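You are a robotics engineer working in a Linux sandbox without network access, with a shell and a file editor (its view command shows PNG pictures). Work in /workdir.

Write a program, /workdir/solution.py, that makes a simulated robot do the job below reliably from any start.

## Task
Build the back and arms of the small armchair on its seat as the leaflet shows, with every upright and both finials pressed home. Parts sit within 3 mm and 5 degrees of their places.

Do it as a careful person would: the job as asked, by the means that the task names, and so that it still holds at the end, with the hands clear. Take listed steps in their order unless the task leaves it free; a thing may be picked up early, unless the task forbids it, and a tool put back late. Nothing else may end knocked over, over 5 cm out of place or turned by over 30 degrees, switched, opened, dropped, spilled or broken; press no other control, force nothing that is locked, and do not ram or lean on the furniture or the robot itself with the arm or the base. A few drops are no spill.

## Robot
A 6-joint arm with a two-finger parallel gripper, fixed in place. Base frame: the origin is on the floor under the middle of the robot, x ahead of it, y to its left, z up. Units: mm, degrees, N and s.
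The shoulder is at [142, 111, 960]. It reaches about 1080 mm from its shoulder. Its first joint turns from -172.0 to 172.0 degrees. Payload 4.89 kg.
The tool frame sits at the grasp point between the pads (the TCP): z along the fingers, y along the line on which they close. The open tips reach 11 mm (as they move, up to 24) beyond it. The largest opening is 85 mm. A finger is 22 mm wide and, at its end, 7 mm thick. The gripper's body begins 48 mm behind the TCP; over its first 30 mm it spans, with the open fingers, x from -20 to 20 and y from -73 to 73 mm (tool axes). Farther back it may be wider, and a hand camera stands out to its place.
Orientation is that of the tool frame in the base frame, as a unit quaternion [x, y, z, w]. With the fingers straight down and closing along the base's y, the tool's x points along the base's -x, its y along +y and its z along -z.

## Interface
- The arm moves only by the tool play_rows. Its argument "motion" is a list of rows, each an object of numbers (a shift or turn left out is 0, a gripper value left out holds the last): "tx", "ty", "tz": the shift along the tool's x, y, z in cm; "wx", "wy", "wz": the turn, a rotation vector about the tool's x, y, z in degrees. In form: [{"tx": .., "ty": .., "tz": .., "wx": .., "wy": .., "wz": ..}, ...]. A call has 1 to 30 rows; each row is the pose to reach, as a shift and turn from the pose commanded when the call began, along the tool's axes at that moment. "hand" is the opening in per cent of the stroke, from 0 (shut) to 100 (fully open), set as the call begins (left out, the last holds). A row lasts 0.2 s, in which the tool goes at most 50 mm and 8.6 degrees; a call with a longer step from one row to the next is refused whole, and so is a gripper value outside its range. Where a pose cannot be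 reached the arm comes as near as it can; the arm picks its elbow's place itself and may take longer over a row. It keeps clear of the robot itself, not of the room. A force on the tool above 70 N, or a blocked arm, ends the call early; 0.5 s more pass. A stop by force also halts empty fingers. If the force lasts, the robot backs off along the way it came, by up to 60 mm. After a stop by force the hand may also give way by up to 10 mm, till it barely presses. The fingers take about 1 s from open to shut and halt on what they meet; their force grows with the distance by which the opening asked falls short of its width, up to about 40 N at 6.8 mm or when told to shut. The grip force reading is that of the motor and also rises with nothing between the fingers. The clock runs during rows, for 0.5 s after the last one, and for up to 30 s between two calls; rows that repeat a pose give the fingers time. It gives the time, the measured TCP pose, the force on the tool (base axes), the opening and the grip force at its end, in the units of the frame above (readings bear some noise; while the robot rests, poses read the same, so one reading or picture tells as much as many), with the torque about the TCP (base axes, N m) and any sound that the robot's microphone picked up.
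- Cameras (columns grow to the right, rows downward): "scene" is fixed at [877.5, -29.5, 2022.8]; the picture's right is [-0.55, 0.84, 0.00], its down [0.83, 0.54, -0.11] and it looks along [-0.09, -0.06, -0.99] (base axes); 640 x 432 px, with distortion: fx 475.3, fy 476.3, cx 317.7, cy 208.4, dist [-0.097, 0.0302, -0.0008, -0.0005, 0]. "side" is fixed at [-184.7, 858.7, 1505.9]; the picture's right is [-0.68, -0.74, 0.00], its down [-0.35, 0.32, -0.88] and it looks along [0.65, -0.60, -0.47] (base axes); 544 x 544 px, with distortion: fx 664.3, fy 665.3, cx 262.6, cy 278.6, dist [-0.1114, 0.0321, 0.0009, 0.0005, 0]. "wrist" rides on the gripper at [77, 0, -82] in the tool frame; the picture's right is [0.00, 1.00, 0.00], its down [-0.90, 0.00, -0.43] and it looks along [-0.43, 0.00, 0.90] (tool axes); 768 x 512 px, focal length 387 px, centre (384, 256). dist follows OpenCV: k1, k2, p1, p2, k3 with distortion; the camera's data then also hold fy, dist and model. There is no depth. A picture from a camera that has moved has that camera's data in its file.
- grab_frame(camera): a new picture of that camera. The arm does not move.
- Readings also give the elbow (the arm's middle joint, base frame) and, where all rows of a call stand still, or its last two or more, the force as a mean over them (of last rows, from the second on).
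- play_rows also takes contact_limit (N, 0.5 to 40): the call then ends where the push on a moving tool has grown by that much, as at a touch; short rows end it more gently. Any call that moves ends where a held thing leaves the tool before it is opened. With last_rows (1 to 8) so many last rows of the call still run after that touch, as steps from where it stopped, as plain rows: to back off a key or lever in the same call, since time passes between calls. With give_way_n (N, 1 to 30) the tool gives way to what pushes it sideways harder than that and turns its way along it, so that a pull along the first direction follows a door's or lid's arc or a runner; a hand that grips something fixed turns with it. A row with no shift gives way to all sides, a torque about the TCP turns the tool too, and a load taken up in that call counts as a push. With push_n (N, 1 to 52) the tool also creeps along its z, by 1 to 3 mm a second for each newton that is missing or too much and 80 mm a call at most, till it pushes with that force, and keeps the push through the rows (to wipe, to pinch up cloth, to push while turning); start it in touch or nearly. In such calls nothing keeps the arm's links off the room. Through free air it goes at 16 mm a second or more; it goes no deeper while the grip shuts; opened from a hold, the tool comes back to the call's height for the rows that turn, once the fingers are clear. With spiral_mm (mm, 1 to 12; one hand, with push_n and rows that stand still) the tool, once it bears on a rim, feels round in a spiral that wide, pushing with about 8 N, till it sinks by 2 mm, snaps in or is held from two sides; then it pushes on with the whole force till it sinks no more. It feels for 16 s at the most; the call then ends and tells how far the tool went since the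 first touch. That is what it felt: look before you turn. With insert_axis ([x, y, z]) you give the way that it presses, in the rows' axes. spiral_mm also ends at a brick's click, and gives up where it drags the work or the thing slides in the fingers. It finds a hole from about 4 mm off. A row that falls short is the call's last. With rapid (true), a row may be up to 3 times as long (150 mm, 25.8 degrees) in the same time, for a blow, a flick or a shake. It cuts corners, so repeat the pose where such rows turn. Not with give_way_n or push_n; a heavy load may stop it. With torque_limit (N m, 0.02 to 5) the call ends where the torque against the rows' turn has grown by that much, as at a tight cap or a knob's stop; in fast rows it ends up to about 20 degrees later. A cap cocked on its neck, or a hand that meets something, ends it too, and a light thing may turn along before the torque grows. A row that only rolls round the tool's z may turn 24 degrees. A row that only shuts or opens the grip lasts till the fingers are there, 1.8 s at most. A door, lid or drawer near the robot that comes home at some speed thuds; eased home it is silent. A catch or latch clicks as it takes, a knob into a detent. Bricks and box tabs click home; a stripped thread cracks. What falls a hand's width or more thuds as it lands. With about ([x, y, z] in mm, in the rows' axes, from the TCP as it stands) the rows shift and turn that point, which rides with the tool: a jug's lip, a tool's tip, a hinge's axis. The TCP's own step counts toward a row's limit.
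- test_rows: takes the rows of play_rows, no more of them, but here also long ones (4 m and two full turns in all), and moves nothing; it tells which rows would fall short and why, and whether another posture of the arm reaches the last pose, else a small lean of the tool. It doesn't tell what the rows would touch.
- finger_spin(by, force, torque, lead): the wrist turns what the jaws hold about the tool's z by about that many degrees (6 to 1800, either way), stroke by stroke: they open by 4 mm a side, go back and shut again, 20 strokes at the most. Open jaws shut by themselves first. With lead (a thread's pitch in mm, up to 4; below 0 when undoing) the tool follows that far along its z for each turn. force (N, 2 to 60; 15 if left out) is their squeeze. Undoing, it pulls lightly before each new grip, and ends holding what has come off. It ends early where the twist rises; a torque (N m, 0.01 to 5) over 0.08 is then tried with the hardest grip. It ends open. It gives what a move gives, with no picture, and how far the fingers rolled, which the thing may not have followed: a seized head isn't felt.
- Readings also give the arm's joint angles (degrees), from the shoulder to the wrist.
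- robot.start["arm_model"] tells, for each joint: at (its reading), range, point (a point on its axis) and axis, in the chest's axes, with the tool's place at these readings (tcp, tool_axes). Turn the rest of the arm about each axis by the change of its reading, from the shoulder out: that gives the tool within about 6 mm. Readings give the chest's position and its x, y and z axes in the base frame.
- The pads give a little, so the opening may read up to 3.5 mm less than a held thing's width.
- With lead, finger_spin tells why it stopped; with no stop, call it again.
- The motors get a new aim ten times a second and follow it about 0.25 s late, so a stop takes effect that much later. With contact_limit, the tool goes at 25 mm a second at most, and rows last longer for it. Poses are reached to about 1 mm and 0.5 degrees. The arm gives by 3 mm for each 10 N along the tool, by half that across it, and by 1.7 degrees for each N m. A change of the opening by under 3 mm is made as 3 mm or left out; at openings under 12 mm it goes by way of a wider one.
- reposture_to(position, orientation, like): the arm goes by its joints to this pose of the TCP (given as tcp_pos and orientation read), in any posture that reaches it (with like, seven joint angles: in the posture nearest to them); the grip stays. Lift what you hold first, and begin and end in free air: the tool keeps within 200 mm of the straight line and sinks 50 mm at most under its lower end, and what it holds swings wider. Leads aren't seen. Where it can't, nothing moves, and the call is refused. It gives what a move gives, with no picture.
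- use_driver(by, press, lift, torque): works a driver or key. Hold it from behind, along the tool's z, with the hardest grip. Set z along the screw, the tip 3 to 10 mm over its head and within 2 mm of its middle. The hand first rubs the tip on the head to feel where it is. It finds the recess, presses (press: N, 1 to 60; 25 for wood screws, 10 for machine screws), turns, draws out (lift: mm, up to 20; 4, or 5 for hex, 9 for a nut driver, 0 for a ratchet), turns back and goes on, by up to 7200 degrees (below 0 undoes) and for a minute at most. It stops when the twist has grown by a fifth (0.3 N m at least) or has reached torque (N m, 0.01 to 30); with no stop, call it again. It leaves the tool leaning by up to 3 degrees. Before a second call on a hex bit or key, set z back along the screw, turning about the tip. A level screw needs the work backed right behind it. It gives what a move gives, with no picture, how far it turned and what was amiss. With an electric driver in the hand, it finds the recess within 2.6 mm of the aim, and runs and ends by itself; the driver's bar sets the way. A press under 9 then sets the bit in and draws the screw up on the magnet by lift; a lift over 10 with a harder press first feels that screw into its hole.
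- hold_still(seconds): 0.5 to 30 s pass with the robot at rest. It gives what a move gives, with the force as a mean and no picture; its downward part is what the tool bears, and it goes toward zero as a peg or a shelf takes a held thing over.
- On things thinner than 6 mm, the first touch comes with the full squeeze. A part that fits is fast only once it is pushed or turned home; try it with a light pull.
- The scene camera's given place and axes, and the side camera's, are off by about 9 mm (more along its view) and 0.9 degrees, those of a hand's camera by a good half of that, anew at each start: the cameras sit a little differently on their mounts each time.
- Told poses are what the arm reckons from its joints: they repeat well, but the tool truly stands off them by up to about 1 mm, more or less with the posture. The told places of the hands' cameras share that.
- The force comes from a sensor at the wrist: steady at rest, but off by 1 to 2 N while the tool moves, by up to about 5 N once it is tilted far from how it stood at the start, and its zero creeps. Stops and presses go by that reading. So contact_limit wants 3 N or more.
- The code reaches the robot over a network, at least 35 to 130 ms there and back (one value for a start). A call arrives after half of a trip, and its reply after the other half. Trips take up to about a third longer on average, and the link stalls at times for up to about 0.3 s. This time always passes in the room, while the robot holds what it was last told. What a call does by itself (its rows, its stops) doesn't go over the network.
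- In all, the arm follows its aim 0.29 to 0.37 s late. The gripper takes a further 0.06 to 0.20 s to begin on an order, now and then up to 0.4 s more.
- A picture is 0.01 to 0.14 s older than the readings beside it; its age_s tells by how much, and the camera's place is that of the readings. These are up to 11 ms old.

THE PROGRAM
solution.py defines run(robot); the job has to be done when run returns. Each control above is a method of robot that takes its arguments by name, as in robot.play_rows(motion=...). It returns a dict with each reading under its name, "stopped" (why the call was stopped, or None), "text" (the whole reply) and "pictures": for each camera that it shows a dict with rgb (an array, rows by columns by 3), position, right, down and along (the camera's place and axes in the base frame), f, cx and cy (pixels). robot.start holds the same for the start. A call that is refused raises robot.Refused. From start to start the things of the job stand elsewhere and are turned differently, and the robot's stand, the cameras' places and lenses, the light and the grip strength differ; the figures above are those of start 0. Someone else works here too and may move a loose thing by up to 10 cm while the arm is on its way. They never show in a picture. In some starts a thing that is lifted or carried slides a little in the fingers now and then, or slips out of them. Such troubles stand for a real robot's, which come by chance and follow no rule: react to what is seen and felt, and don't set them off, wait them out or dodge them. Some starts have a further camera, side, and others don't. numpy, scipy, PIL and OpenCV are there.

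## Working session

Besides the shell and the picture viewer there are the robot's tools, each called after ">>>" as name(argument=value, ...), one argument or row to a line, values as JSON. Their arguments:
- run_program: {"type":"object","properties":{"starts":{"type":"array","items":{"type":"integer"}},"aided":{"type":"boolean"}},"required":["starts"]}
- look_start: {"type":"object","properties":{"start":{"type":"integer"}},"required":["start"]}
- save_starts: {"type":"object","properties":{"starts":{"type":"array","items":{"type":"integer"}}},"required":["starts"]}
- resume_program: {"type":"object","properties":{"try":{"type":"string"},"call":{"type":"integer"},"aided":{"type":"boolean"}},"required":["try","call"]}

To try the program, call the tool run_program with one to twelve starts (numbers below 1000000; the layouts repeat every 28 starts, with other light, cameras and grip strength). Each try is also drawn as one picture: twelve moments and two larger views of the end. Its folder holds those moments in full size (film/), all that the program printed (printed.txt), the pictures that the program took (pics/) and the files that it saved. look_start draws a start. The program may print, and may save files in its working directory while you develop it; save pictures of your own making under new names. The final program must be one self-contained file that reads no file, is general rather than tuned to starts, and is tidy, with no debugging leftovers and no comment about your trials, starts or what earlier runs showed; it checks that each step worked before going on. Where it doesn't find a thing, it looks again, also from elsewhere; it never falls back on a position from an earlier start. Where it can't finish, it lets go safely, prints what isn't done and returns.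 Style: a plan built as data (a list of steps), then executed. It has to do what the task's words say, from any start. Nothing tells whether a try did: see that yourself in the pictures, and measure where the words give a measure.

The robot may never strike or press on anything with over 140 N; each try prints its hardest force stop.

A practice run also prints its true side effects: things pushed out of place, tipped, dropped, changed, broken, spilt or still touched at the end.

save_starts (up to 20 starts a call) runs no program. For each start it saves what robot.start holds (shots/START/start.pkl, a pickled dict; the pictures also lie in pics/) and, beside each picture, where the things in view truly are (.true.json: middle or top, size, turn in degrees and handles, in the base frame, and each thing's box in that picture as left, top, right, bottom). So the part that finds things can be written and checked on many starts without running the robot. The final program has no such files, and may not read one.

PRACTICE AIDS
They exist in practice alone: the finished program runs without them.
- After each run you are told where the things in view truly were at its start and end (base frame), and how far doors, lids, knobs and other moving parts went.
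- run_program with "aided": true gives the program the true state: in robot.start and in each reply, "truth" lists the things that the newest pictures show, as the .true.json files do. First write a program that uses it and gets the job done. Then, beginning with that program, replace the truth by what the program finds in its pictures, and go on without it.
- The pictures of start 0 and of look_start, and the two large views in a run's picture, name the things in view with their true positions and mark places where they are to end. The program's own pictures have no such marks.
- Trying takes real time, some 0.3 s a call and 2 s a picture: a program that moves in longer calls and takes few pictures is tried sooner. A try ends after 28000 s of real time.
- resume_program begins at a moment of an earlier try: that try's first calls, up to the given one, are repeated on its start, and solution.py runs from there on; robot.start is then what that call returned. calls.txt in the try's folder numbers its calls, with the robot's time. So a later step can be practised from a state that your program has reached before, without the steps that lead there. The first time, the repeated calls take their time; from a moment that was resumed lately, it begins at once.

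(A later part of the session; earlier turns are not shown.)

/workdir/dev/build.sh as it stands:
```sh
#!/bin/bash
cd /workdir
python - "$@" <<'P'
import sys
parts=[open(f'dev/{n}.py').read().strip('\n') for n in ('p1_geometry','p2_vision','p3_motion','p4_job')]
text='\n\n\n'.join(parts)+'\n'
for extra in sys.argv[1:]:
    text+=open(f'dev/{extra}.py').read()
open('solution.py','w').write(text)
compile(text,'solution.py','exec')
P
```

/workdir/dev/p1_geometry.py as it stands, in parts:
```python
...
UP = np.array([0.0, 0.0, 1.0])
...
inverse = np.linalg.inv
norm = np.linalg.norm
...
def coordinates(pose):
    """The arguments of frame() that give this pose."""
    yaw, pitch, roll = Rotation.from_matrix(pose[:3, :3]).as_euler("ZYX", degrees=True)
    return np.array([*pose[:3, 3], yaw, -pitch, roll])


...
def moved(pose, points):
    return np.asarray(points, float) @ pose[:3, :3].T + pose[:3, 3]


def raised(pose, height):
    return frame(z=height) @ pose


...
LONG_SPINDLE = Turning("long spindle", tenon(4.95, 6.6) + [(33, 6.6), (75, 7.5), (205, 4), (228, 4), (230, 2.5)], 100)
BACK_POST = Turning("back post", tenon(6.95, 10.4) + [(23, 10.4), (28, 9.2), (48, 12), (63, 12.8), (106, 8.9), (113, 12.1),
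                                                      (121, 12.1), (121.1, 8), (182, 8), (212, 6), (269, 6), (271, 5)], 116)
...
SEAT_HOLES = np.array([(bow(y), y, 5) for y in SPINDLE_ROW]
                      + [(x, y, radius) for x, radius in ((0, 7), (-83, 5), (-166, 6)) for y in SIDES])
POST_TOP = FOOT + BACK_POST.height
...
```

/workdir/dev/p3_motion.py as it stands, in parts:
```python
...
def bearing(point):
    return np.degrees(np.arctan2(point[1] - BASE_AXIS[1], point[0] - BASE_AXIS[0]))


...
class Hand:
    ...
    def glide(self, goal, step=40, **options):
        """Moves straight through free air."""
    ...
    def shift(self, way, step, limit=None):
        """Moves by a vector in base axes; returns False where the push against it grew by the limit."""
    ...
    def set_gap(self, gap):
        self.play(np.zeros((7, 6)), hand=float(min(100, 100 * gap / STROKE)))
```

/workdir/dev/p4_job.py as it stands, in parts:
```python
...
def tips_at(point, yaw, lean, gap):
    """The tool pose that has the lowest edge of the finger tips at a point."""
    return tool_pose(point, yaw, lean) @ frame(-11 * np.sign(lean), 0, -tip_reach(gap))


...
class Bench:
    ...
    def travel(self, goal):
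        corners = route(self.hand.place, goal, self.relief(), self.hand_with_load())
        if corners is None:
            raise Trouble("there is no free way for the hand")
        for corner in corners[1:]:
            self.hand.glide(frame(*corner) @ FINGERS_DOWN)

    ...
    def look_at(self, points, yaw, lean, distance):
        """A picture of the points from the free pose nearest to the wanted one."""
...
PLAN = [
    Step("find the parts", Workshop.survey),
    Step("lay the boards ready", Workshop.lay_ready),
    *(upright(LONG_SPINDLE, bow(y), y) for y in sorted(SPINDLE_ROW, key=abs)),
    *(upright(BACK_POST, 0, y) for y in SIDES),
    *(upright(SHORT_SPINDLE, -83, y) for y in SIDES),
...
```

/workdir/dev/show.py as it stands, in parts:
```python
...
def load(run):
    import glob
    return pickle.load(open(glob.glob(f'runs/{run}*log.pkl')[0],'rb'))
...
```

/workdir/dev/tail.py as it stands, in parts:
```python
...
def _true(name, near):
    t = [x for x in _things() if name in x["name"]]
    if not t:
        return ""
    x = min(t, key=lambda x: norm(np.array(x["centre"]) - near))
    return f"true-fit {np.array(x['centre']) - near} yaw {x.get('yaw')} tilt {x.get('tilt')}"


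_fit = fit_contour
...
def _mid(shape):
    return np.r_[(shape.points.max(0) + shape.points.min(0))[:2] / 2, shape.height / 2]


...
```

```bash
cd /workdir; cat dev/tail.py dev/resume.sh dev/log.sh dev/show.py dev/multi.py; cat /tmp/t2.py; ls runs | tail -30
```

```text
# ================================================================ development only
import pickle as _pk, time as _tm, traceback as _tb, inspect as _ins
np.set_printoptions(suppress=True, linewidth=220, precision=1)
_LOG, _S = [], {"truth": None, "n": 0, "calls": 0, "pics": 0, "time": 0}


def _say(*a):
    print(f"[{_S['calls']}]", *a)


def _callers():
    import sys
    f, out = sys._getframe(2), []
    while f and len(out) < 9:
        if not f.f_code.co_name.startswith("<"):
            out.append(f.f_code.co_name)
        f = f.f_back
    return out


class _Spy:
    def __init__(self, robot):
        self.r, self.start = robot, robot.start
        self.Refused = robot.Refused

    def __getattr__(self, name):
        def call(**k):
            out = getattr(self.r, name)(**k)
            _S["calls"] += 1
            _S["time"] = out.get("time", _S["time"])
            if out.get("truth") is not None:
                _S["truth"] = out["truth"]
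            if name == "play_rows":
                opts = {a: round(b, 1) if isinstance(b, float) else b for a, b in k.items() if a not in ("motion", "insert_axis")}
                who = _callers()
                if set(who) & {"shift", "set_gap", "spiral"} or out["stopped"] or out.get("heard") or "reach" in out["text"]:
                    _say("  ", "<".join(who[1:4]), opts or "", np.array(out["tcp_pos"]), "F", np.array(out.get("mean force", out["contact_force"])), "gap", out["finger_gap"], out["finger_force"],
                         (out["stopped"] or "").replace("the force on the tool changed by as much as was asked; the commanded pose now lies on the row's line, as far along as the tool got", "touch"), out.get("heard", ""), out["text"][:250] if "reach" in out["text"] or "spiral" in who else "")
            return out
        return call


def _things():
    t = _S["truth"]
    return t["things"] if isinstance(t, dict) else t or []


def _true(name, near):
    t = [x for x in _things() if name in x["name"]]
    if not t:
        return ""
    x = min(t, key=lambda x: norm(np.array(x["centre"]) - near))
    return f"true-fit {np.array(x['centre']) - near} yaw {x.get('yaw')} tilt {x.get('tilt')}"


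_fit = fit_contour
_pending = []


def _mid(shape):
    return np.r_[(shape.points.max(0) + shape.points.min(0))[:2] / 2, shape.height / 2]


def _record(who, view, shape, pose, out, share):
    _say(f"fit#{len(_LOG)}", who, shape.name, "moved", difference(pose, out), f"share {share:.2f} yaw {coordinates(out)[3]:.1f}", _true(shape.name, moved(out, _mid(shape))))
    _LOG.append(dict(who=who, shape=shape.name, pose=pose, out=out, share=share, told=view.told, cam=view.pose, f=view.focus, c=view.centre, size=view.size, truth=_S["truth"],
                     tool=_S["shop"].hand.place, jpg=cv2.imencode(".jpg", view.rgb.astype(np.uint8)[..., ::-1], [1, 95])[1]))


def fit_contour(view, shape, pose, *a, **k):
    out, share = _fit(view, shape, pose, *a, **k)
    who = _callers()[0]
    if who in ("locate", "see_in_hand"):
        _pending.append((view, shape, out, share))
    else:
        _record(who, view, shape, pose, out, share)
    return out, share


def _wrap(cls, name, thing_of):
    inner = getattr(cls, name)

    def outer(self, *a, **k):
        thing = thing_of(self, *a)
        before = thing.place
        _pending.clear()
        try:
            return inner(self, *a, **k)
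        finally:
            own = [p for p in _pending if p[1] is thing.shape]
            if own:
                own = [p for p in own if p[0] is own[-1][0]]
                view, shape, out, share = min(own, key=lambda p: (round(norm(p[2] - thing.place), 1) > 0, -p[3]))
                _record(name + " " + " ".join(f"{p[3]:.2f}" for p in own), view, shape, before, out, share)
    setattr(cls, name, outer)


_wrap(Bench, "locate", lambda s, t, *a: t)
_wrap(Workshop, "see_in_hand", lambda s, *a: s.held)
_cal = calibrate


def calibrate(views, seat):
    m, s, e = _cal(views, seat)
    _say("calibrated", difference(np.eye(4), m).round(2).tolist(), coordinates(s).round(2).tolist(), round(e, 2))
    return m, s, e


_find = Survey.find


def _find2(self, thing, *a, **k):
    pose, share = _find(self, thing, *a, **k)
    _say("find", thing.shape.name, coordinates(pose), f"{share:.2f}", _true(thing.shape.name, moved(pose, _mid(thing.shape))))
    return pose, share


Survey.find = _find2
_init = Workshop.__init__


def _init2(self, robot):
    _init(self, robot)
    _S["shop"] = self


Workshop.__init__ = _init2
_tinit = Trouble.__init__


def _tinit2(self, *a):
    _tinit(self, *a)
    _say("TROUBLE", *a, "in", "<".join(_callers()[:4]))


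Trouble.__init__ = _tinit2
_run = run
_SHAPES = {s.name: s for s in (LONG_SPINDLE, BACK_POST, SHORT_SPINDLE, ARM_STUMP, FINIAL, CHAIR_ARM, CREST_RAIL, TALL_RACK, SHORT_RACK, SEAT, LEAFLET)}
_STATES = {}


def _dump(t):
    return (t.shape.name, t.pose.tolist(), [_dump(x) for x in t.load])


def _undump(d, carrier=None):
    t = Thing(_SHAPES[d[0]], np.eye(4))
    t.put(np.array(d[1]), carrier)
    for x in d[2]:
        _undump(x, t)
    return t


def _state(s):
    chart, top = s.table_top
    return dict(call=_S["calls"], mount=s.mount.tolist(), table=float(s.table), err=s.scene_error.tolist(), chair=_dump(s.chair), racks=[_dump(r) for r in s.racks],
                leaflet=_dump(s.leaflet), loose=[_dump(b) for b in s.loose], hull=cv2.convexHull(chart.points[top > 0][:, :2].astype(np.float32))[:, 0].tolist())


def _restore(s, d):
    _S["calls"] = d["call"]
    s.mount, s.table, s.scene_error = np.array(d["mount"]), d["table"], np.array(d["err"])
    s.chair, s.leaflet = _undump(d["chair"]), _undump(d["leaflet"])
    s.racks, s.loose = [_undump(x) for x in d["racks"]], [_undump(x) for x in d["loose"]]
    chart = Chart(TABLE_AREA, 4.0, TABLE_HEIGHT)
    s.table_top = chart, np.zeros(chart.shape, np.float32)
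    chart.paint(s.table_top[1], np.array(d["hull"]), 1)


_carry = Workshop.carry_out
_FROM, _UNTIL, _STATE = 0, 99, None


def _carry2(self, step):
    k = PLAN.index(step)
    if k < _FROM or k > _UNTIL:
        return
    if k == _FROM and _STATE:
        _restore(self, _STATE)
    if k:
        _STATES[k] = _state(self)
    _say(f"=== step {k} {step.name} t={_S['time']:.0f}")
    return _carry(self, step)


Workshop.carry_out = _carry2


def run(robot):
    t = _tm.time()
    try:
        _run(_Spy(robot))
    except Exception:
        print(_tb.format_exc())
    _pk.dump(_LOG, open("log.pkl", "wb"))
    _pk.dump(_STATES, open("states.pkl", "wb"))
    print(" " * 2100 + ".")
    print("calls", _S["calls"], "real", round(_tm.time() - t), "cpu", round(_tm.process_time()))
#!/bin/bash
# resume.sh RUN STEP [UNTIL] [extras]
cd /workdir
python - $1 $2 ${3:-99} <<'Q'
import sys,glob,pickle
f=glob.glob(f'runs/{sys.argv[1]}/states.pkl')[0]; k=int(sys.argv[2]); d=pickle.load(open(f,'rb'))[k]
open('dev/res.py','w').write(f'\n_FROM, _UNTIL, _STATE = {k}, {sys.argv[3]}, {d!r}\n'); print(f, 'call', d['call'])
Q
shift; shift; shift
dev/build.sh tail res "$@"
#!/bin/bash
# log.sh RUN FROMCALL TOCALL
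awk -v a=$2 -v b=$3 'match($0,/^\[[0-9]+\]/){n=substr($0,2,RLENGTH-2)+0; if(n>=a&&n<=b) print}' /workdir/runs/$1/printed.txt | sed -E "s/contact_limit/lim/; s/stopped in row/row/; s/see_in_hand [0-9. ]*/inhand /; s/  +/ /g; s/\[ /[/g; s/ \]/]/g; s/<(press_in|thread|carry_out)//; s/[{}']//g" | cut -c1-${4:-170}
"""show.py RUN i j k ... : overlays of logged fits"""
import pickle,sys
exec(open('dev/p1_geometry.py').read()+open('dev/p2_vision.py').read()+open('dev/p3_motion.py').read())
SH={s.name:s for s in (LONG_SPINDLE,BACK_POST,SHORT_SPINDLE,ARM_STUMP,FINIAL,CHAIR_ARM,CREST_RAIL,TALL_RACK,SHORT_RACK,SEAT)}
def load(run):
    import glob
    return pickle.load(open(glob.glob(f'runs/{run}*log.pkl')[0],'rb'))
def view_of(e):
    v=View.__new__(View); v.told=e['told']; v.pose=e['cam']; v.focus=e['f']; v.centre=e['c']; v.size=e['size']; v.distortion=np.zeros(5)
    v.rgb=cv2.imdecode(e['jpg'],1)[...,::-1].astype(np.float32); return v
def tile(e,crop=None,zoom=1,poses=None):
    v=view_of(e); img=v.rgb.astype(np.uint8)
    x0,y0,x1,y1=crop or (84,0,684,400)
    img=cv2.resize(img[y0:y1,x0:x1],None,fx=zoom,fy=zoom,interpolation=cv2.INTER_CUBIC)
    for pose,c in poses or ((e['pose'],(0,0,255)),(e['out'],(255,0,0))):
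        pts,_=SH[e['shape']].silhouette(moved(inverse(pose),v.eye))
        for p in (v.project(moved(pose,pts))-[x0,y0]+0.5)*zoom-0.5:
            if abs(p).max()<5000: cv2.circle(img,tuple(np.round(p*16).astype(int)),12,c,-1,cv2.LINE_AA,4)
    return img
def sheet(tiles,n=3,name='pics/show.png'):
    tiles=list(tiles); n=min(n,len(tiles))
    while len(tiles)%n: tiles.append(tiles[0]*0)
    cv2.imwrite(name,np.vstack([np.hstack(tiles[k:k+n]) for k in range(0,len(tiles),n)])[...,::-1])
if __name__=='__main__':
    L=load(sys.argv[1]); a=sys.argv[2:]; crop=None; zoom=1
    if a[0].startswith('c'): *crop,zoom=map(int,a[0][1:].split(',')); a=a[1:]
    sheet([tile(L[int(i)],crop,zoom) for i in a],3 if not crop else max(1,1800//((crop[2]-crop[0])*zoom)))
"""multi.py [cX0,Y0,X1,Y1,ZOOM] RUN:i RUN:i ..."""
import sys; a=sys.argv[1:]; __name__='x'; exec(open('dev/show.py').read())
crop,zoom=None,1
if a[0].startswith('c'): *crop,zoom=map(int,a[0][1:].split(',')); a=a[1:]
sheet([tile(load(x.split(':')[0]+'/')[int(x.split(':')[1])],crop,zoom) for x in a],3 if not crop else max(1,1800//((crop[2]-crop[0])*zoom)))
import sys; __name__='x'; exec(open('dev/show.py').read())
import re
np.set_printoptions(suppress=True,precision=1,linewidth=200)
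def on_level(v,px,z):
    d=v.pose[:3,:3]@np.r_[(px-v.centre)/v.focus,1]; return v.eye+d*(z-v.eye[2])/d[2]
for r in (0,3,6,8,9,15,22):
    L=load(f'014_start{r}/'); S=pickle.load(open(f'runs/014_start{r}/states.pkl','rb')); seat=np.array(S[2]['chair'][1]); out=[]; prev=''
    for i,e in enumerate(L):
        sh=SH[e['shape']]
        if e['who'].startswith('see') and prev=='take' and isinstance(sh,Turning) and sh is not FINIAL:
            v=view_of(e); H=moved(seat,at_height(SEAT_HOLES[:,:2],22)); k=np.argmin(norm(H[:,:2]-e['pose'][:2,3],axis=1))
            p=hole_centre(v,v.brightness(),H[k],SEAT_HOLES[k,2])
            t,s=fit_contour(v,sh,e['pose'],[0.7,0.7,0,0.5,1.5,0.3],10,about=frame(z=sh.held_at))
            R=e['pose'][:3,:3]
            out.append(f"{'None' if p is None else ((on_level(v,p,H[k,2])-H[k])@R)[:2]}{difference(e['pose'],t)[:2]}".replace(' ',',').replace('[,','[').replace(',,',',').replace(',]',']'))
        prev=e['who']
    print(r,*out)
003_start1
004_start0
005_start0
006_start0
007_start0
008_start0
009_start0
010_start11
011_start1
011_start2
011_start5
012_start1
013_start5
014_start0
014_start10
014_start11
014_start15
014_start16
014_start22
014_start3
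014_start4
014_start6
014_start7
014_start8
014_start9
```

View /workdir/start0/pics/000_side.png

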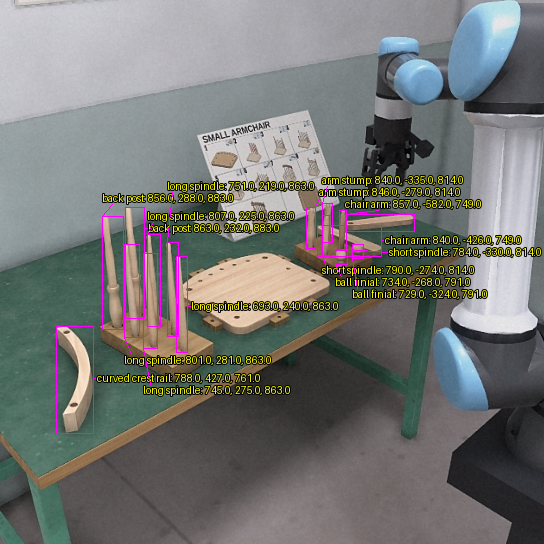

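```bash
cd /workdir; nproc; ls runs/014_start6 runs/014_start6/film; ls runs/014_start6/pics | head -5; python /tmp/t2.py; dev/log.sh 014_start6 0 2000 | grep -n "inhand" | head -20
```

```text
2
runs/014_start6:
calls.txt
film
film.png
log.pkl
pics
printed.txt
solution.py
states.pkl

runs/014_start6/film:
00_0s.png
01_35s.png
02_64s.png
03_107s.png
04_127s.png
05_191s.png
06_245s.png
07_366s.png
08_453s.png
09_633s.png
10_762s.png
11_872s.png
000_scene.json
000_scene.png
000_side.json
000_side.png
000_wrist.json
0 None[0.2,-0.8] None[0.1,-0.9] None[1.2,-0.3] None[0.4,-1.] None[0.7,-0.9] None[1.3,-0.9] None[0.3,-0.2] None[-0.1,-0.1] None[0.,0.] None[-0.,-0.7] None[0.1,-1.]
3 None[-0.,,0.2] None[0.,-0.] None[1.4,-0.8] None[0.6,-0.5] None[0.5,-0.2] None[0.8,-0.5] None[0.7,-0.8] None[-0.1,0.6] None[-0.1,-0.1] None[0.,-0.5] None[0.5,-0.4]
6 [-0.,,0.6][1.1,0.2] None[1.2,-0.5] [-0.8,1.4][0.6,0.7] [0.3,2.][1.3,0.2] None[0.2,1.4] None[0.5,0.3]
8 None[-2.1,1.1] None[0.2,1.3] None[1.1,0.3] None[1.3,0.7] None[0.6,0.1] None[0.5,-1.] None[0.9,0.3]
9 None[-3.5,-0.8] None[0.8,-0.1] [1.6,-0.7][1.1,-0.8] None[1.8,-1.] None[0.9,-0.6] None[-3.3,-0.1] None[1.3,-1.5] None[0.2,-0.1] None[0.2,-0.5] None[1.4,-1.] None[-1.6,-0.8]
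15 [-0.1,0.4][-0.3,-0.7] None[0.8,1.2] None[-3.2,0.] [1.7,-0.4][-0.9,0.5] None[1.1,-0.5] None[1.1,-1.6] None[0.7,-0.1] [1.,0.9][0.3,0.2] None[0.3,-0.1] [1.1,1.1][0.7,-0.2] None[0.1,-0.]
22 [-0.1,0.4][0.8,0.] [0.,0.5][1.6,0.6] [-0.1,1.5][0.2,-0.4] None[1.6,-0.3] [-0.5,1.3][0.5,-0.4] None[1.2,-0.4] None[0.3,-0.5] None[1.2,1.] [-0.4,1.1][0.9,0.4] [0.1,1.4][0.4,0.5] [0.1,1.1][1.3,0.4]
44:[102] fit#14 inhand long spindle moved [-0. 0.2 1. -0.1 -0.1 0.] share 1.00 yaw -7.6 true-fit [0. 0.5 -0.6] yaw -107.0 tilt 0
71:[150] fit#17 inhand long spindle moved [1.2 -0.5 -0. -0.3 -1. -0.] share 0.95 yaw 59.6 true-fit [-0.1 1. 1.1] yaw -41.0 tilt 0
74:[156] fit#18 inhand long spindle moved [0.1 -0.3 0. -0.1 -0.4 0.] share 0.96 yaw 59.5 true-fit [0.7 1.9 1.2] yaw -41.0 tilt 1
89:[192] fit#21 inhand long spindle moved [0.1 0.6 0.5 0.3 -0.3 0.] share 1.00 yaw -9.6 true-fit [0.1 1. 0.1] yaw -110.0 tilt 0
106:[224] fit#24 inhand long spindle moved [0.9 0.2 0.4 -0.1 -0.7 0.] share 0.99 yaw 1.9 true-fit [0.8 1.3 0.8] yaw -93.0 tilt 0
122:[257] fit#27 inhand long spindle moved [0.6 1.4 -0.3 0.5 -0.5 0.] share 0.95 yaw -71.9 true-fit [-0.6 0.6 0.2] yaw -172.0 tilt 1
125:[262] fit#28 inhand long spindle moved [0.3 -0. 0. -0. -0.1 0.] share 0.94 yaw -72.0 true-fit [-0.4 0.4 0.7] yaw -172.0 tilt 1
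142:[296] fit#31 inhand back post moved [-0.1 0.3 0.7 0.2 -0.6 -0.] share 0.96 yaw 38.4 true-fit [1.6 2.1 0.1] yaw -61.0 tilt 0
148:[303] fit#32 inhand back post moved [3.2 -3.3 6. -1.5 -1.8 -0.] share 0.92 yaw 38.5 true-fit [1.6 2.6 -0.2] yaw -66.0 tilt 4
151:[307] fit#33 inhand back post moved [2. 0.2 -0. -0.1 -1.2 0.] share 0.86 yaw 38.3 true-fit [2.6 2.7 0.9] yaw -66.0 tilt 1
157:[314] fit#34 inhand back post moved [1.4 -1.5 5. -0.6 -0.9 0.] share 0.97 yaw 38.4 true-fit [3.1 3. -0.7] yaw -66.0 tilt 2
160:[320] fit#35 inhand back post moved [1.8 0.4 0. 0.1 -0.6 0.] share 0.96 yaw 38.0 true-fit [3.2 3.2 0.2] yaw -66.0 tilt 2
```

```bash
cd /workdir; python dev/multi.py c234,0,534,300,2 014_start6:14 014_start6:17 014_start6:31 014_start8:14 014_start0:14 014_start3:14; for r in 8 0 3; do dev/log.sh 014_start$r 0 2000 | grep "inhand" | head -2; done
```

```text
[55] fit#7 inhand long spindle moved [-1.4 1.1 -0.5 0. 0.4 0.] share 0.99 yaw -7.7 true-fit [0.3 -0.7 -0.] yaw -110.0 tilt 1
[61] fit#8 inhand long spindle moved [-0.6 -0.1 0. -0.1 0.1 0.] share 0.99 yaw -7.6 true-fit [0.9 -1.2 -0.2] yaw -110.0 tilt 1
[56] fit#7 inhand long spindle moved [0.6 -0.8 -0.3 -0.3 -0.5 0.] share 1.00 yaw -3.3 true-fit [0.9 1.2 0.8] yaw -107.0 tilt 0
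[88] fit#10 inhand long spindle moved [0.9 -0.9 -0.6 -0.2 -0.8 -0.] share 0.92 yaw 64.1 true-fit [-0.3 2.5 1.1] yaw -36.0 tilt 0
[54] fit#7 inhand long spindle moved [0.2 0.2 -0.1 0.2 -0.1 -0.] share 0.97 yaw -4.2 true-fit [0.6 0.6 1.] yaw -103.0 tilt 0
[94] fit#10 inhand long spindle moved [0.8 0. -0.6 0.3 -0.9 -0.] share 0.95 yaw 62.9 true-fit [-0. 2. 1.6] yaw -33.0 tilt 0
```

View /workdir/pics/show.png

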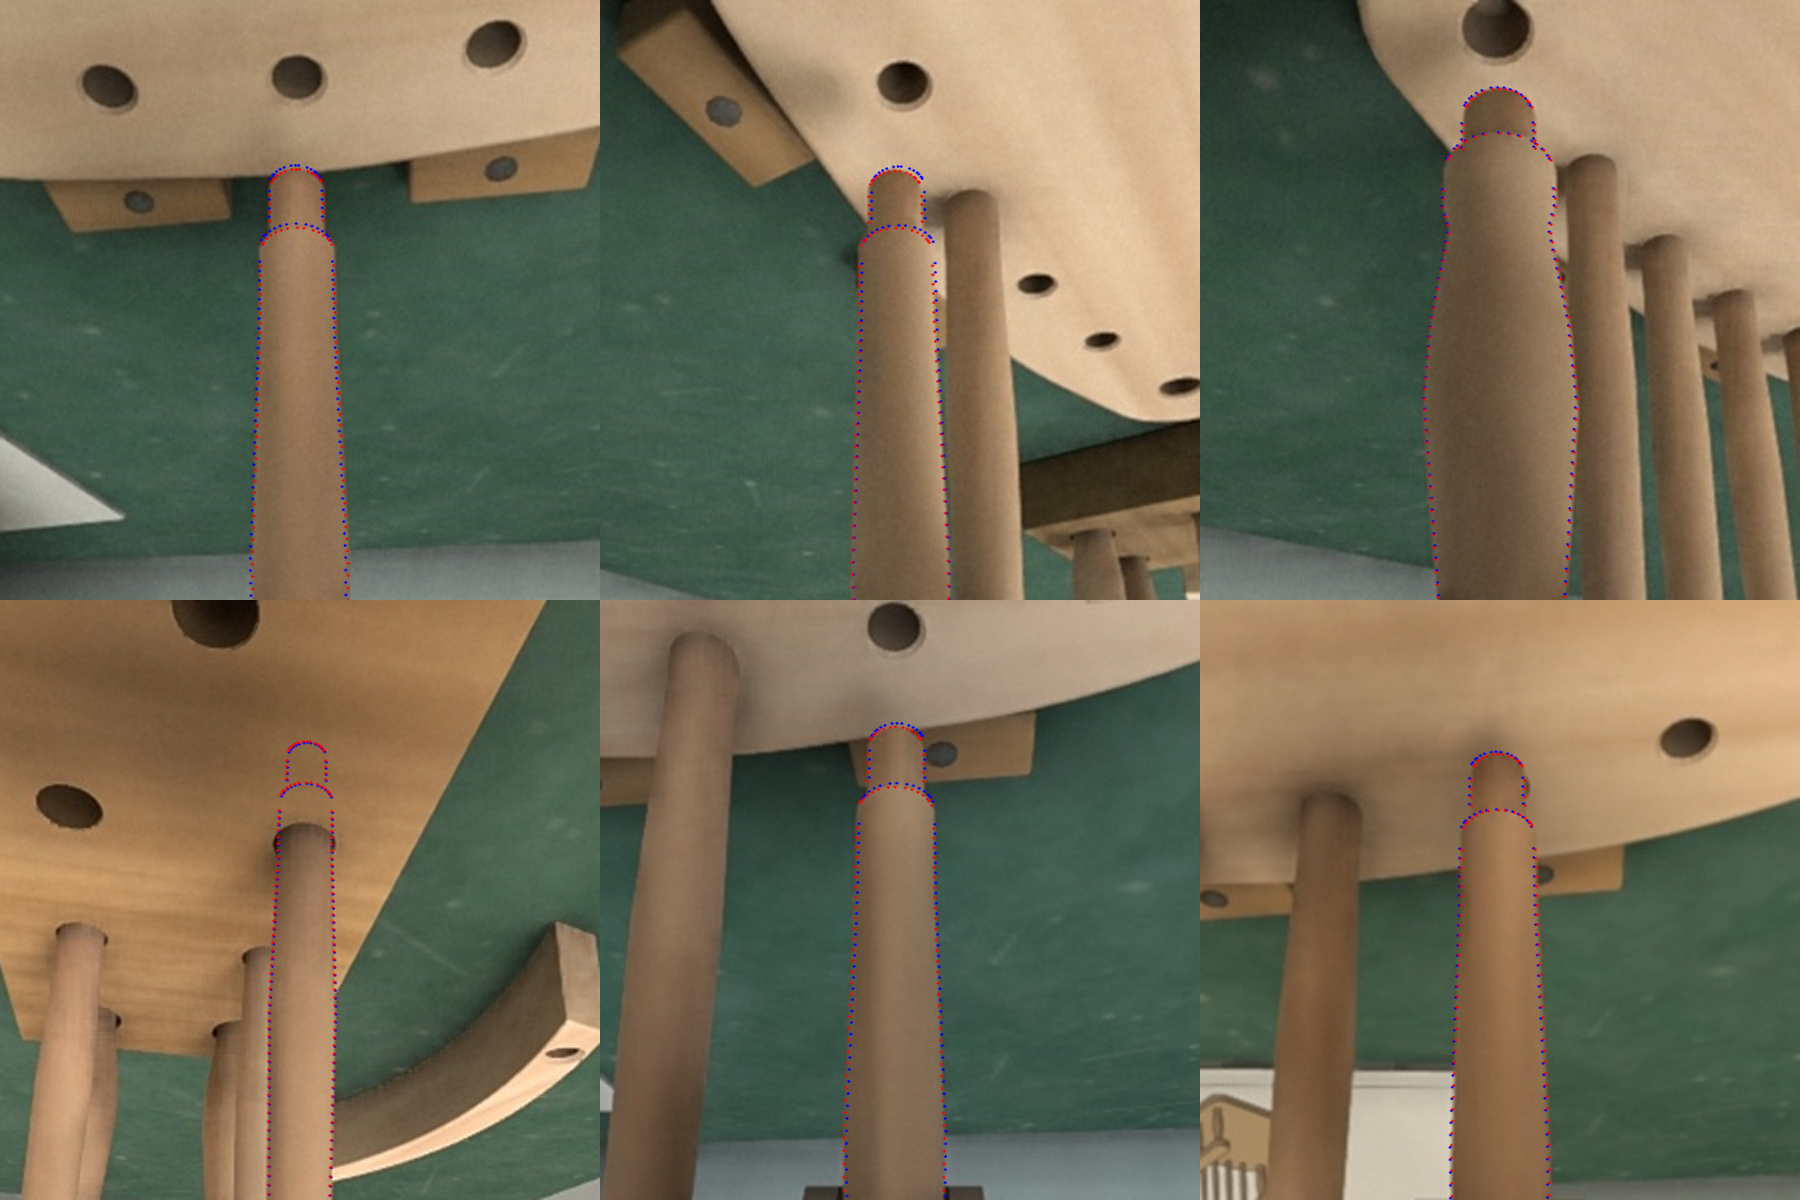

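```bash
cd /workdir; grep -n "=== step 6" runs/014_start4/printed.txt; n=$(grep "=== step 6" runs/014_start4/printed.txt | sed -E 's/\[([0-9]+)\].*/\1/'); dev/log.sh 014_start4 $n $((n+40)) 200; sed -n "$((n+8)),$((n+24))p" runs/014_start4/calls.txt | cut -c1-120; tail -12 runs/014_start4/printed.txt | cut -c1-300
```

```text
133:[211] === step 6 press in a long spindle t=570
[211] === step 6 press in a long spindle t=570
[217] fit#24 locate 0.85 0.85 tall rack moved [-0.1 -0.1 0. 0. 0. -0.] share 0.85 yaw -2.0 
[218] set_gap<take<fetch hand: 30.6 [750. 122.9 988.6] F [-0.8 0.6 -1.] gap 26.5 0.1 
[220] fit#25 take long spindle moved [-0.5 -0.4 0. 0. 0. 0.] share 0.98 yaw 17.7 true-fit [1.5 -0.5 0.9] yaw -92.0 tilt 0
[224] set_gap<take<fetch hand: 0.0 [778.1 228.7 852.6] F [-2.2 0.9 0.4] gap 14.5 25.8 
[225] shift<take<fetch lim: 6 [778.1 228.8 898.] F [-1.4 1.5 1.2] gap 14.5 26.2 
[231] TROUBLE the long spindle doesnt show in the fingers in see_in_hand<outer<enter
[231] fit#26 inhand long spindle moved [-1.1 1.4 -7.8 0.3 0.5 0.] share 0.35 yaw 2.0 true-fit [7.3 -36.2 -33.1] yaw -107.0 tilt 1
219 588.5 s play_rows
220 588.6 s grab_frame
221 593.2 s play_rows
222 594.7 s play_rows
223 596.2 s play_rows
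224 598.9 s play_rows
225 603.4 s play_rows
226 605.0 s play_rows
227 608.1 s play_rows
228 610.9 s play_rows
229 614.0 s play_rows
230 615.5 s play_rows
231 615.5 s grab_frame
[210]    set_gap<let_go<press_in {'hand': 30.6} [ 861.4 -132.7  852.5] F [-1.4  1.6 -1.3] gap 26.5 0.0   
[211] === step 6 press in a long spindle t=570
[217] fit#24 locate 0.85 0.85 tall rack moved [-0.1 -0.1  0.   0.   0.  -0. ] share 0.85 yaw -2.0 
[218]    set_gap<take<fetch {'hand': 30.6} [750.  122.9 988.6] F [-0.8  0.6 -1. ] gap 26.5 0.1   
[220] fit#25 take long spindle moved [-0.5 -0.4  0.   0.   0.   0. ] share 0.98 yaw 17.7 true-fit [ 1.5 -0.5  0.9] yaw -92.0 tilt 0
[224]    set_gap<take<fetch {'hand': 0.0} [778.1 228.7 852.6] F [-2.2  0.9  0.4] gap 14.5 25.8   
[225]    shift<take<fetch {'contact_limit': 6} [778.1 228.8 898. ] F [-1.4  1.5  1.2] gap 14.5 26.2   
[231] TROUBLE the long spindle doesn't show in the fingers in see_in_hand<outer<enter<press_in
[231] fit#26 see_in_hand 0.33 0.35 0.34 0.32 long spindle moved [-1.1  1.4 -7.8  0.3  0.5  0. ] share 0.35 yaw 2.0 true-fit [  7.3 -36.2 -33.1] yaw -107.0 tilt 1
Stopped, as holding. Not done: press in a long spindle, press in a back post, press in a back post, press in a short spindle, press in a short spindle, press in a arm stump, press in a arm stump, put on a chair arm, put on a chair arm, put on a crest rail, press on a finial, press on a finial.
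                                                                                                                                                                                                                                                                                                            
calls 231 real 381 cpu 32
```

```bash
cd /workdir; for r in 3 9; do n=$(grep "=== step 15" runs/014_start$r/printed.txt | sed -E 's/\[([0-9]+)\].*/\1/'); echo "--- $r"; dev/log.sh 014_start$r $n $((n+38)) 210; done
```

```text
--- 3
[538] fit#50 thread chair arm moved [-1.8 0. -0.5 -0. -0.6 0.] share 0.89 yaw 0.1 true-fit [0.2 -0.2 2.5] yaw -90.0 tilt 0
[538] === step 15 put on a crest rail t=1379
[540] fit#51 locate 0.98 0.03 crest rail moved [0. -0.1 0. 0. 0. -0.] share 0.98 yaw 61.4 true-fit [-0.3 -0.8 1.1] yaw -29.0 tilt 0
[541] set_gap<take<fetch hand: 37.6 [661.6 363.4 990.9] F [0.7 0.3 -0.1] gap 32.3 0.2 
[543] fit#52 take crest rail moved [-0.5 -0.4 0. 0. 0. -0.] share 1.00 yaw 61.4 true-fit [-0.5 -0.2 1.1] yaw -29.0 tilt 0
[545] set_gap<take<fetch hand: 0.0 [748.2 437.4 774.2] F [0.6 0.3 1.4] gap 20.8 34.3 
[546] shift<take<fetch lim: 6 [748.2 437.5 818.7] F [0.9 0.3 -1.5] gap 20.8 35.1 
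[552] fit#53 inhand crest rail moved [0.8 -2.8 2.1 -1.4 0.1 -0.1] share 0.91 yaw 0.1 true-fit [-1.2 1.7 -0.9] yaw -90.0 tilt 0
[555] shift<feel_down<enter lim: 5 [772.8 -48.6 1042.8] F [1. -0.7 0.9] gap 20.8 35.0 row 10: touch 
[556] spiral<enter push_n: 9.0, spiral_mm: 4.5 [769.1 -46.9 1010.7] F [1.4 -0.5 5.5] gap 20.8 35.0 row 3: it sank and bears again, or is held from two sides; the commanded pose is now the measured one time: 143
[557] shift<feel_down<enter lim: 5 [769.2 -46.9 1010.7] F [1. -0.3 1.7] gap 20.8 34.7 row 4: touch 
[558] spiral<enter push_n: 9.0, spiral_mm: 4.5 [770. -50. 1010.2] F [1.1 -0.4 6.9] gap 20.8 34.8 time: 1455.4
[559] shift<enter [769.9 -49.9 1061.] F [1. -0.1 -1.2] gap 20.8 34.4 
[560] fit#54 inhand crest rail moved [0.1 -1.5 0.3 0.3 0. 0.1] share 0.86 yaw 0.2 true-fit [-1.1 3.7 -1.8] yaw -90.0 tilt 1
[562] shift<feel_down<enter lim: 5 [772.5 -47.1 1014.3] F [0.4 0.5 0.1] gap 20.8 34.5 
[563] shift<feel_down<enter lim: 5 [772.5 -47.6 1010.6] F [0.6 0.1 0.9] gap 20.8 35.2 row 6: touch 
[564] spiral<enter push_n: 9.0, spiral_mm: 4.5 [773.2 -49.4 1010.] F [0.4 -1. 6.8] gap 20.8 34.3 time: 1488.3
[565] shift<feel_down<enter lim: 5 [773.2 -48.9 1010.] F [1.2 0. 1.5] gap 20.8 34.6 row 4: touch 
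[566] spiral<enter push_n: 9.0, spiral_mm: 4.5 [773.2 -52.4 1010.] F [0.8 0.2 6.9] gap 20.8 34.4 time: 1506.9
[567] shift<enter [773.1 -52. 1060.1] F [0.7 0.3 -1.2] gap 20.8 34.7 
[568] fit#55 inhand crest rail moved [0.1 0.3 -0.9 -1. 0. 0.] share 0.92 yaw 0.2 true-fit [-1.3 2.7 -0.1] yaw -90.0 tilt 0
[570] shift<feel_down<enter lim: 5 [772.6 -47.9 1015.8] F [0.9 0. -0.8] gap 20.8 34.4 
[571] shift<feel_down<enter lim: 5 [772.8 -48.1 1010.5] F [0.8 -0.3 1.2] gap 20.8 35.3 row 7: touch 
[572] spiral<enter push_n: 9.0, spiral_mm: 4.5 [770.1 -48.4 1010.4] F [1. -0.8 6.8] gap 20.8 34.9 time: 1539.7
[573] shift<feel_down<enter lim: 5 [769.9 -48.2 1010.3] F [2.7 -0.7 1.1] gap 20.8 34.9 row 4: touch 
[574] spiral<enter push_n: 9.0, spiral_mm: 4.5 [766.7 -48.8 1010.2] F [1.8 -0.8 6.6] gap 20.8 35.4 time: 1558.4
[575] shift<enter [767.2 -48. 1060.6] F [1. -0.3 -1.8] gap 20.8 34.3 
[575] TROUBLE the crest rail doesnt go into its place in enter<carry_out<_carry2
--- 9
[564] fit#52 thread chair arm moved [0.5 1.1 -0.3 -0.3 -0.2 0.1] share 0.94 yaw 0.2 true-fit [1.3 0.2 1.2] yaw -90.0 tilt 1
[564] === step 15 put on a crest rail t=1452
[566] fit#53 locate 0.97 0.09 crest rail moved [0.1 -0.3 0. 0. 0. -0.] share 0.97 yaw -88.8 true-fit [1.2 -0.1 0.6] yaw -179.0 tilt 0
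[567] set_gap<take<fetch hand: 37.6 [678.1 362.8 990.5] F [-0.7 -0.8 -0.9] gap 32.5 0.0 
[570] fit#54 take crest rail moved [1.1 -0.3 0. 0. 0. 0.] share 0.97 yaw -88.8 true-fit [1.5 0.9 0.6] yaw -179.0 tilt 0
[573] set_gap<take<fetch hand: 0.0 [692.4 422.5 774.7] F [-0.4 -0.3 -0.7] gap 20.7 28.2 
[574] shift<take<fetch lim: 6 [692.5 421.6 820.3] F [-0.2 -0.3 -2.8] gap 20.7 28.6 
[582] fit#55 inhand crest rail moved [0.7 1.3 -0.1 0.2 -0.2 -0.] share 0.98 yaw 0.3 true-fit [0.3 0.2 0.2] yaw -90.0 tilt 1
[584] shift<feel_down<enter lim: 5 [822.9 -0.6 1042.9] F [-0.3 -0.9 -1.2] gap 20.7 28.7 row 13: touch 
[585] spiral<enter push_n: 9.0, spiral_mm: 4.5 [822.8 0.9 996.6] F [-0.3 -0.7 3.9] gap 20.7 28.6 row 3: it sank and bears again, or is held from two sides; the commanded pose is now the measured one time: 1522.
[586] shift<feel_down<enter lim: 5 [822.8 0.9 996.6] F [-0.2 -0.5 -0.6] gap 20.7 28.8 row 4: touch 
[587] set_gap<let_go hand: 37.6 [822.8 1. 996.6] F [-0.4 -0.1 -1.] gap 31.5 0.1 
[589] fit#56 thread crest rail moved [-1.6 -0. -0.7 -1.4 1.9 0.1] share 0.96 yaw 0.3 true-fit [0.6 0.4 1.6] yaw -90.0 tilt 0
[589] === step 16 press on a finial t=1529
[595] fit#57 locate 1.00 1.00 short rack moved [0.2 0.2 0. 0. 0. 0.] share 1.00 yaw 2.6 
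[596] set_gap<take<fetch hand: 44.7 [711.4 -264.7 1022.6] F [-0.5 0. -1.5] gap 37.6 0.0 
[602] fit#58 take ball finial moved [3.2 -0.2 0. 0. 0. -0.] share 0.63 yaw -8.9 true-fit [-2.9 0.7 0.6] yaw -88.0 tilt 0
```

```bash
cd /workdir; ls runs/014_start4/film runs/014_start4/pics | tail -22; python - <<'E'
import pickle
L=pickle.load(open('runs/014_start4/log.pkl','rb'))
t=L[26]['truth']; t=t['things'] if isinstance(t,dict) else t
for x in t:
    if 'long' in x['name']: print(x)
E
python dev/multi.py c0,0,768,512,1 014_start4:26 014_start3:53
```

```text
133_wrist.json
133_wrist.png
144_wrist.json
144_wrist.png
183_wrist.json
183_wrist.png
191_wrist.json
191_wrist.png
203_wrist.json
203_wrist.png
223_wrist.json
223_wrist.png
226_wrist.json
226_wrist.png
238_wrist.json
238_wrist.png
259_wrist.json
259_wrist.png
262_wrist.json
262_wrist.png
274_wrist.json
274_wrist.png
{'name': 'long spindle', 'centre': [826.0, 25.0, 857.0], 'size': [15.0, 15.0, 230.0], 'yaw': -102.0, 'tilt': 37, 'foot_top_z': [760.0, 955.0]}
{'name': 'long spindle', 'centre': [864.0, -127.0, 861.0], 'size': [15.0, 15.0, 230.0], 'yaw': -40.0, 'tilt': 1, 'foot_top_z': [746.0, 976.0]}
{'name': 'long spindle', 'centre': [871.0, -9.0, 861.0], 'size': [15.0, 15.0, 230.0], 'yaw': -107.0, 'tilt': 1, 'foot_top_z': [746.0, 976.0]}
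{'name': 'long spindle', 'centre': [871.0, -87.0, 861.0], 'size': [15.0, 15.0, 230.0], 'yaw': -33.0, 'tilt': 0, 'foot_top_z': [746.0, 976.0]}
{'name': 'long spindle', 'centre': [873.0, -49.0, 861.0], 'size': [15.0, 15.0, 230.0], 'yaw': -114.0, 'tilt': 0, 'foot_top_z': [746.0, 976.0]}
```

View /workdir/pics/show.png

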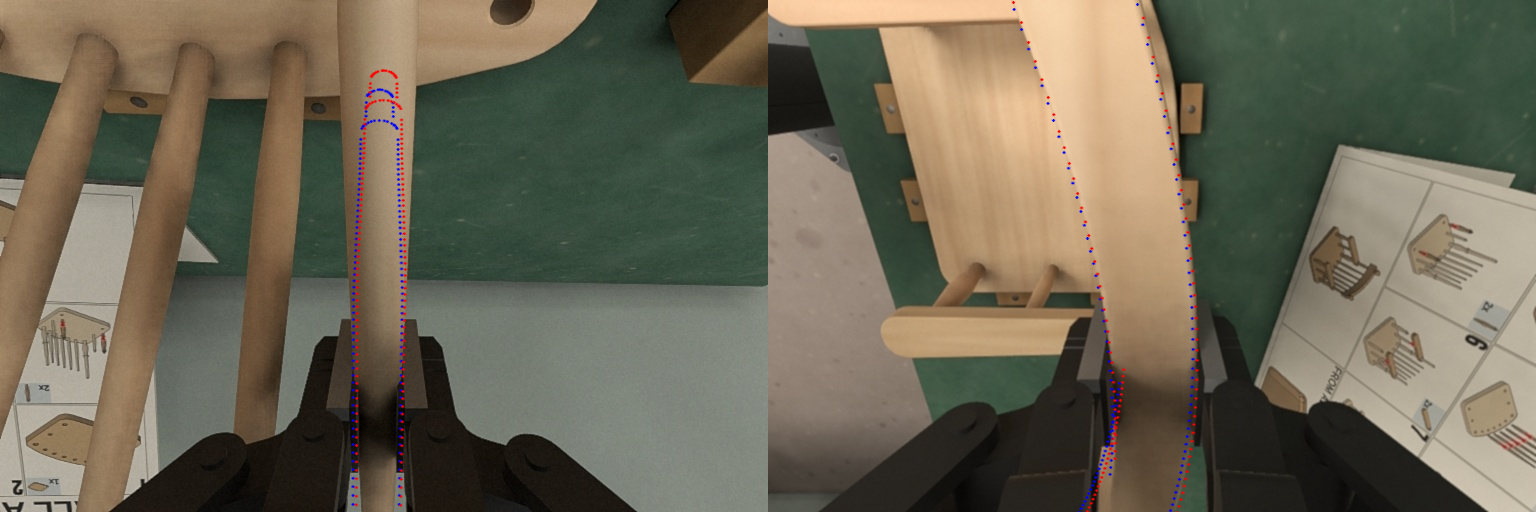

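```bash
cd /workdir; cat > /tmp/t3.py <<'E'
import sys; __name__='x'; exec(open('dev/show.py').read())
np.set_printoptions(suppress=True,precision=1,linewidth=200)
for r in sys.argv[1:]:
    L=load(f'{r}/'); S=pickle.load(open(f'runs/{r}/states.pkl','rb')); seat=np.array(S[2]['chair'][1])
    es=[e for e in L if e['shape']=='crest rail' and e['who'].startswith('see')]
    if not es: continue
    t=es[0]['truth']; t=t['things'] if isinstance(t,dict) else t
    out=[]
    for x in t:
        if 'long' in x['name'] or 'post' in x['name']:
            p=moved(inverse(seat),x['centre']); k=np.argmin(norm(SEAT_HOLES[:,:2]-p[:2],axis=1))
            out.append((SEAT_HOLES[k,1],(p[:2]-SEAT_HOLES[k,:2]).round(1).tolist(),x.get('tilt')))
    print(r,*sorted(out))
E
python /tmp/t3.py 014_start{0,3,7,9,10,11,15,22}; ls runs/014_start3/film
```

```text
014_start0 (np.float64(-120.0), [1.1, 1.6], 1) (np.float64(-76.0), [0.5, 1.6], 0) (np.float64(-38.0), [-0.3, 1.6], 0) (np.float64(0.0), [0.1, 1.6], 0) (np.float64(38.0), [-0.4, 1.6], 0) (np.float64(76.0), [0.5, 1.6], 0) (np.float64(120.0), [1.0, 2.6], 1)
014_start3 (np.float64(-120.0), [1.0, 0.6], 0) (np.float64(-76.0), [0.5, 0.6], 0) (np.float64(-38.0), [0.8, 0.6], 0) (np.float64(0.0), [0.3, 0.6], 0) (np.float64(38.0), [0.9, 0.6], 0) (np.float64(76.0), [0.8, 0.6], 0) (np.float64(120.0), [-1.5, -0.4], 1)
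014_start7 (np.float64(-120.0), [2.3, 1.0], 1) (np.float64(-76.0), [0.6, 1.1], 0) (np.float64(-38.0), [0.7, 1.1], 0) (np.float64(0.0), [0.1, 1.1], 0) (np.float64(38.0), [-0.4, 1.1], 0) (np.float64(76.0), [0.4, 1.1], 0) (np.float64(120.0), [0.8, 1.0], 0)
014_start9 (np.float64(-120.0), [1.3, -0.0], 1) (np.float64(-76.0), [-0.2, -0.1], 0) (np.float64(-38.0), [0.1, -0.1], 0) (np.float64(0.0), [-0.4, -0.1], 0) (np.float64(38.0), [0.3, -0.1], 0) (np.float64(76.0), [0.3, -0.1], 0) (np.float64(120.0), [1.9, 1.0], 1)
014_start10 (np.float64(-120.0), [-0.2, -0.7], 1) (np.float64(-76.0), [-0.6, -0.7], 0) (np.float64(-38.0), [-0.4, -0.7], 0) (np.float64(0.0), [0.1, -0.7], 0) (np.float64(38.0), [-0.2, -0.7], 0) (np.float64(76.0), [-0.3, -0.7], 0) (np.float64(120.0), [2.3, -1.7], 1)
014_start11 (np.float64(-120.0), [1.0, -0.7], 1) (np.float64(-76.0), [-0.6, 0.3], 0) (np.float64(-38.0), [-0.3, 0.3], 0) (np.float64(0.0), [0.1, 0.3], 0) (np.float64(38.0), [-0.2, 0.3], 0) (np.float64(76.0), [-0.4, -0.7], 0) (np.float64(120.0), [1.3, 0.3], 0)
014_start15 (np.float64(-120.0), [2.1, 0.6], 1) (np.float64(-76.0), [0.5, 0.6], 0) (np.float64(-38.0), [0.6, 0.6], 0) (np.float64(0.0), [1.0, 0.6], 0) (np.float64(38.0), [1.5, 0.6], 0) (np.float64(76.0), [1.3, 0.6], 0) (np.float64(120.0), [1.9, 0.6], 0)
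014_start22 (np.float64(-120.0), [1.2, -0.6], 1) (np.float64(-76.0), [1.5, 1.4], 0) (np.float64(-38.0), [1.6, 1.4], 0) (np.float64(0.0), [0.8, 1.5], 0) (np.float64(38.0), [0.4, 1.4], 0) (np.float64(76.0), [1.1, 1.4], 0) (np.float64(120.0), [1.5, 0.4], 1)
00_0s.png
01_55s.png
02_96s.png
03_167s.png
04_233s.png
05_371s.png
06_520s.png
07_754s.png
08_885s.png
09_1101s.png
10_1290s.png
11_1564s.png
```

```bash
cd /workdir; cat > dev/x_post.py <<'E'

def _tops(s, tag):
    seat = s.chair.place
    pins = [p for p in s.chair.load if p.shape in (BACK_POST, LONG_SPINDLE)]
    views = [s.look_at(moved(seat, [(10, y, 230)]), bearing(seat[:3, 3]) + t, 45, 220) for y, t in ((60, 40), (60, -30))]
    for p in sorted(pins, key=lambda p: p.pose[1, 3]):
        pose = p.place
        for _ in range(3):
            for v in views:
                pose, share = _fit(v, p.shape, pose, [0, 0, 0, 1, 1, 0], 5, above=150)
        print(tag, p.shape.name, p.pose[1, 3], (moved(inverse(p.place) @ pose, [0, 0, p.shape.height]))[:2], round(share, 2), _true(p.shape.name, moved(p.place, _mid(p.shape))))

def _exp(s, step):
    _tops(s, "before")
    hand, seat = s.hand, s.chair.place
    hand.set_gap(0)
    top = moved(seat, (-30, 120, POST_TOP - 12))
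    tool = tips_at(top, coordinates(seat)[3], 10, 0)
    s.travel(raised(tool, 60)); hand.glide(tool)
    way = seat[:3, 0]
    hand.shift(30 * way, 1, 3)
    for k in range(8):
        hand.shift(1.2 * way, 1)
    hand.shift(-20 * way, 3); hand.shift(60 * UP, 8)
    _tops(s, "after")

object.__setattr__(PLAN[15], "action", _exp)
E
dev/resume.sh 014_start3 15 15 x_post
```

```text
runs/014_start3/states.pkl call 538
```

>>> resume_program(
  try="runs/014_start3",
  call=538,
  aided=true,
)

```text
start 3: the program ran to its end; ended at 1443 s after 24 calls; force stops 0; side effects: none; picture: runs/015_start3/film.png
truly, at the start (base frame, mm): chair arm middle [762.0, -448.0, 749.0], turned -101.0 degrees; chair arm middle [726.0, -608.0, 749.0], turned -71.0 degrees; curved crest rail middle [739.0, 421.0, 761.0], turned -29.0 degrees; back post middle [814.0, 276.0, 883.0], turned -79.0 degrees; back post middle [825.0, 221.0, 883.0], turned -79.0 degrees; long spindle middle [759.0, 265.0, 863.0], turned -79.0 degrees; long spindle middle [770.0, 210.0, 863.0], turned -79.0 degrees; long spindle middle [704.0, 254.0, 863.0], turned -79.0 degrees; long spindle middle [715.0, 199.0, 863.0], turned -79.0 degrees; long spindle middle [655.0, 216.0, 863.0], turned -79.0 degrees; arm stump middle [820.0, -261.0, 814.0], turned -76.0 degrees; arm stump middle [834.0, -316.0, 814.0], turned -76.0 degrees; short spindle middle [766.0, -275.0, 814.0], turned -76.0 degrees; short spindle middle [779.0, -329.0, 814.0], turned -76.0 degrees; ball finial middle [712.0, -288.0, 791.0], turned -76.0 degrees; ball finial middle [725.0, -342.0, 791.0], turned -76.0 degrees
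truly, at the end (base frame, mm): chair arm middle [660.0, -170.0, 876.0], turned -90.0 degrees; chair arm middle [665.0, 70.0, 877.0], turned -90.0 degrees; curved crest rail middle [739.0, 421.0, 761.0], turned -29.0 degrees; back post middle [755.0, 69.0, 882.0], turned -130.0 degrees; back post middle [749.0, -170.0, 882.0], turned -68.0 degrees; long spindle middle [766.0, 26.0, 862.0], turned -172.0 degrees; long spindle middle [764.0, -126.0, 861.0], turned -31.0 degrees; long spindle middle [773.0, -13.0, 862.0], turned -105.0 degrees; long spindle middle [772.0, -89.0, 862.0], turned -36.0 degrees; long spindle middle [775.0, -51.0, 861.0], turned -104.0 degrees; arm stump middle [583.0, -169.0, 812.0], turned -96.0 degrees; arm stump middle [586.0, 71.0, 813.0], turned -53.0 degrees; short spindle middle [666.0, -170.0, 812.0], turned -60.0 degrees; short spindle middle [669.0, 70.0, 813.0], turned -25.0 degrees; ball finial middle [712.0, -288.0, 791.0], turned -76.0 degrees; ball finial middle [725.0, -342.0, 791.0], turned -76.0 degrees
ue-fit [ 0.8 -0.4  2.1] yaw -36.0 tilt 0
after long spindle 0.0 [ 2.  -0.9] 0.98 true-fit [ 1.3 -0.4  1.1] yaw -104.0 tilt 0
after long spindle 38.0 [ 2.5 -0.9] 0.87 true-fit [ 1.9 -0.4  2.1] yaw -105.0 tilt 0
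after long spindle 76.0 [ 2.3 -0.4] 1.0 true-fit [2.8 0.6 2.1] yaw -172.0 tilt 0
after back post 120.0 [-7.2 -8.2] 0.31 true-fit [ 7.5 -0.4  1.6] yaw -130.0 tilt 2
                                                                                                                                                                                                                                                                                                                                                                                                                                                                                                                                                                                                                                                                                                                                                                                                                                                                                                                                                                                                                                                                                                                                                                                                                                                                                                                                                                                                                                                                                                                                                                                                                                                                                                                                                                                                                                                                                                                                                                                                                                                                                                                                                                                    .
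calls 562 real 52 cpu 4
```

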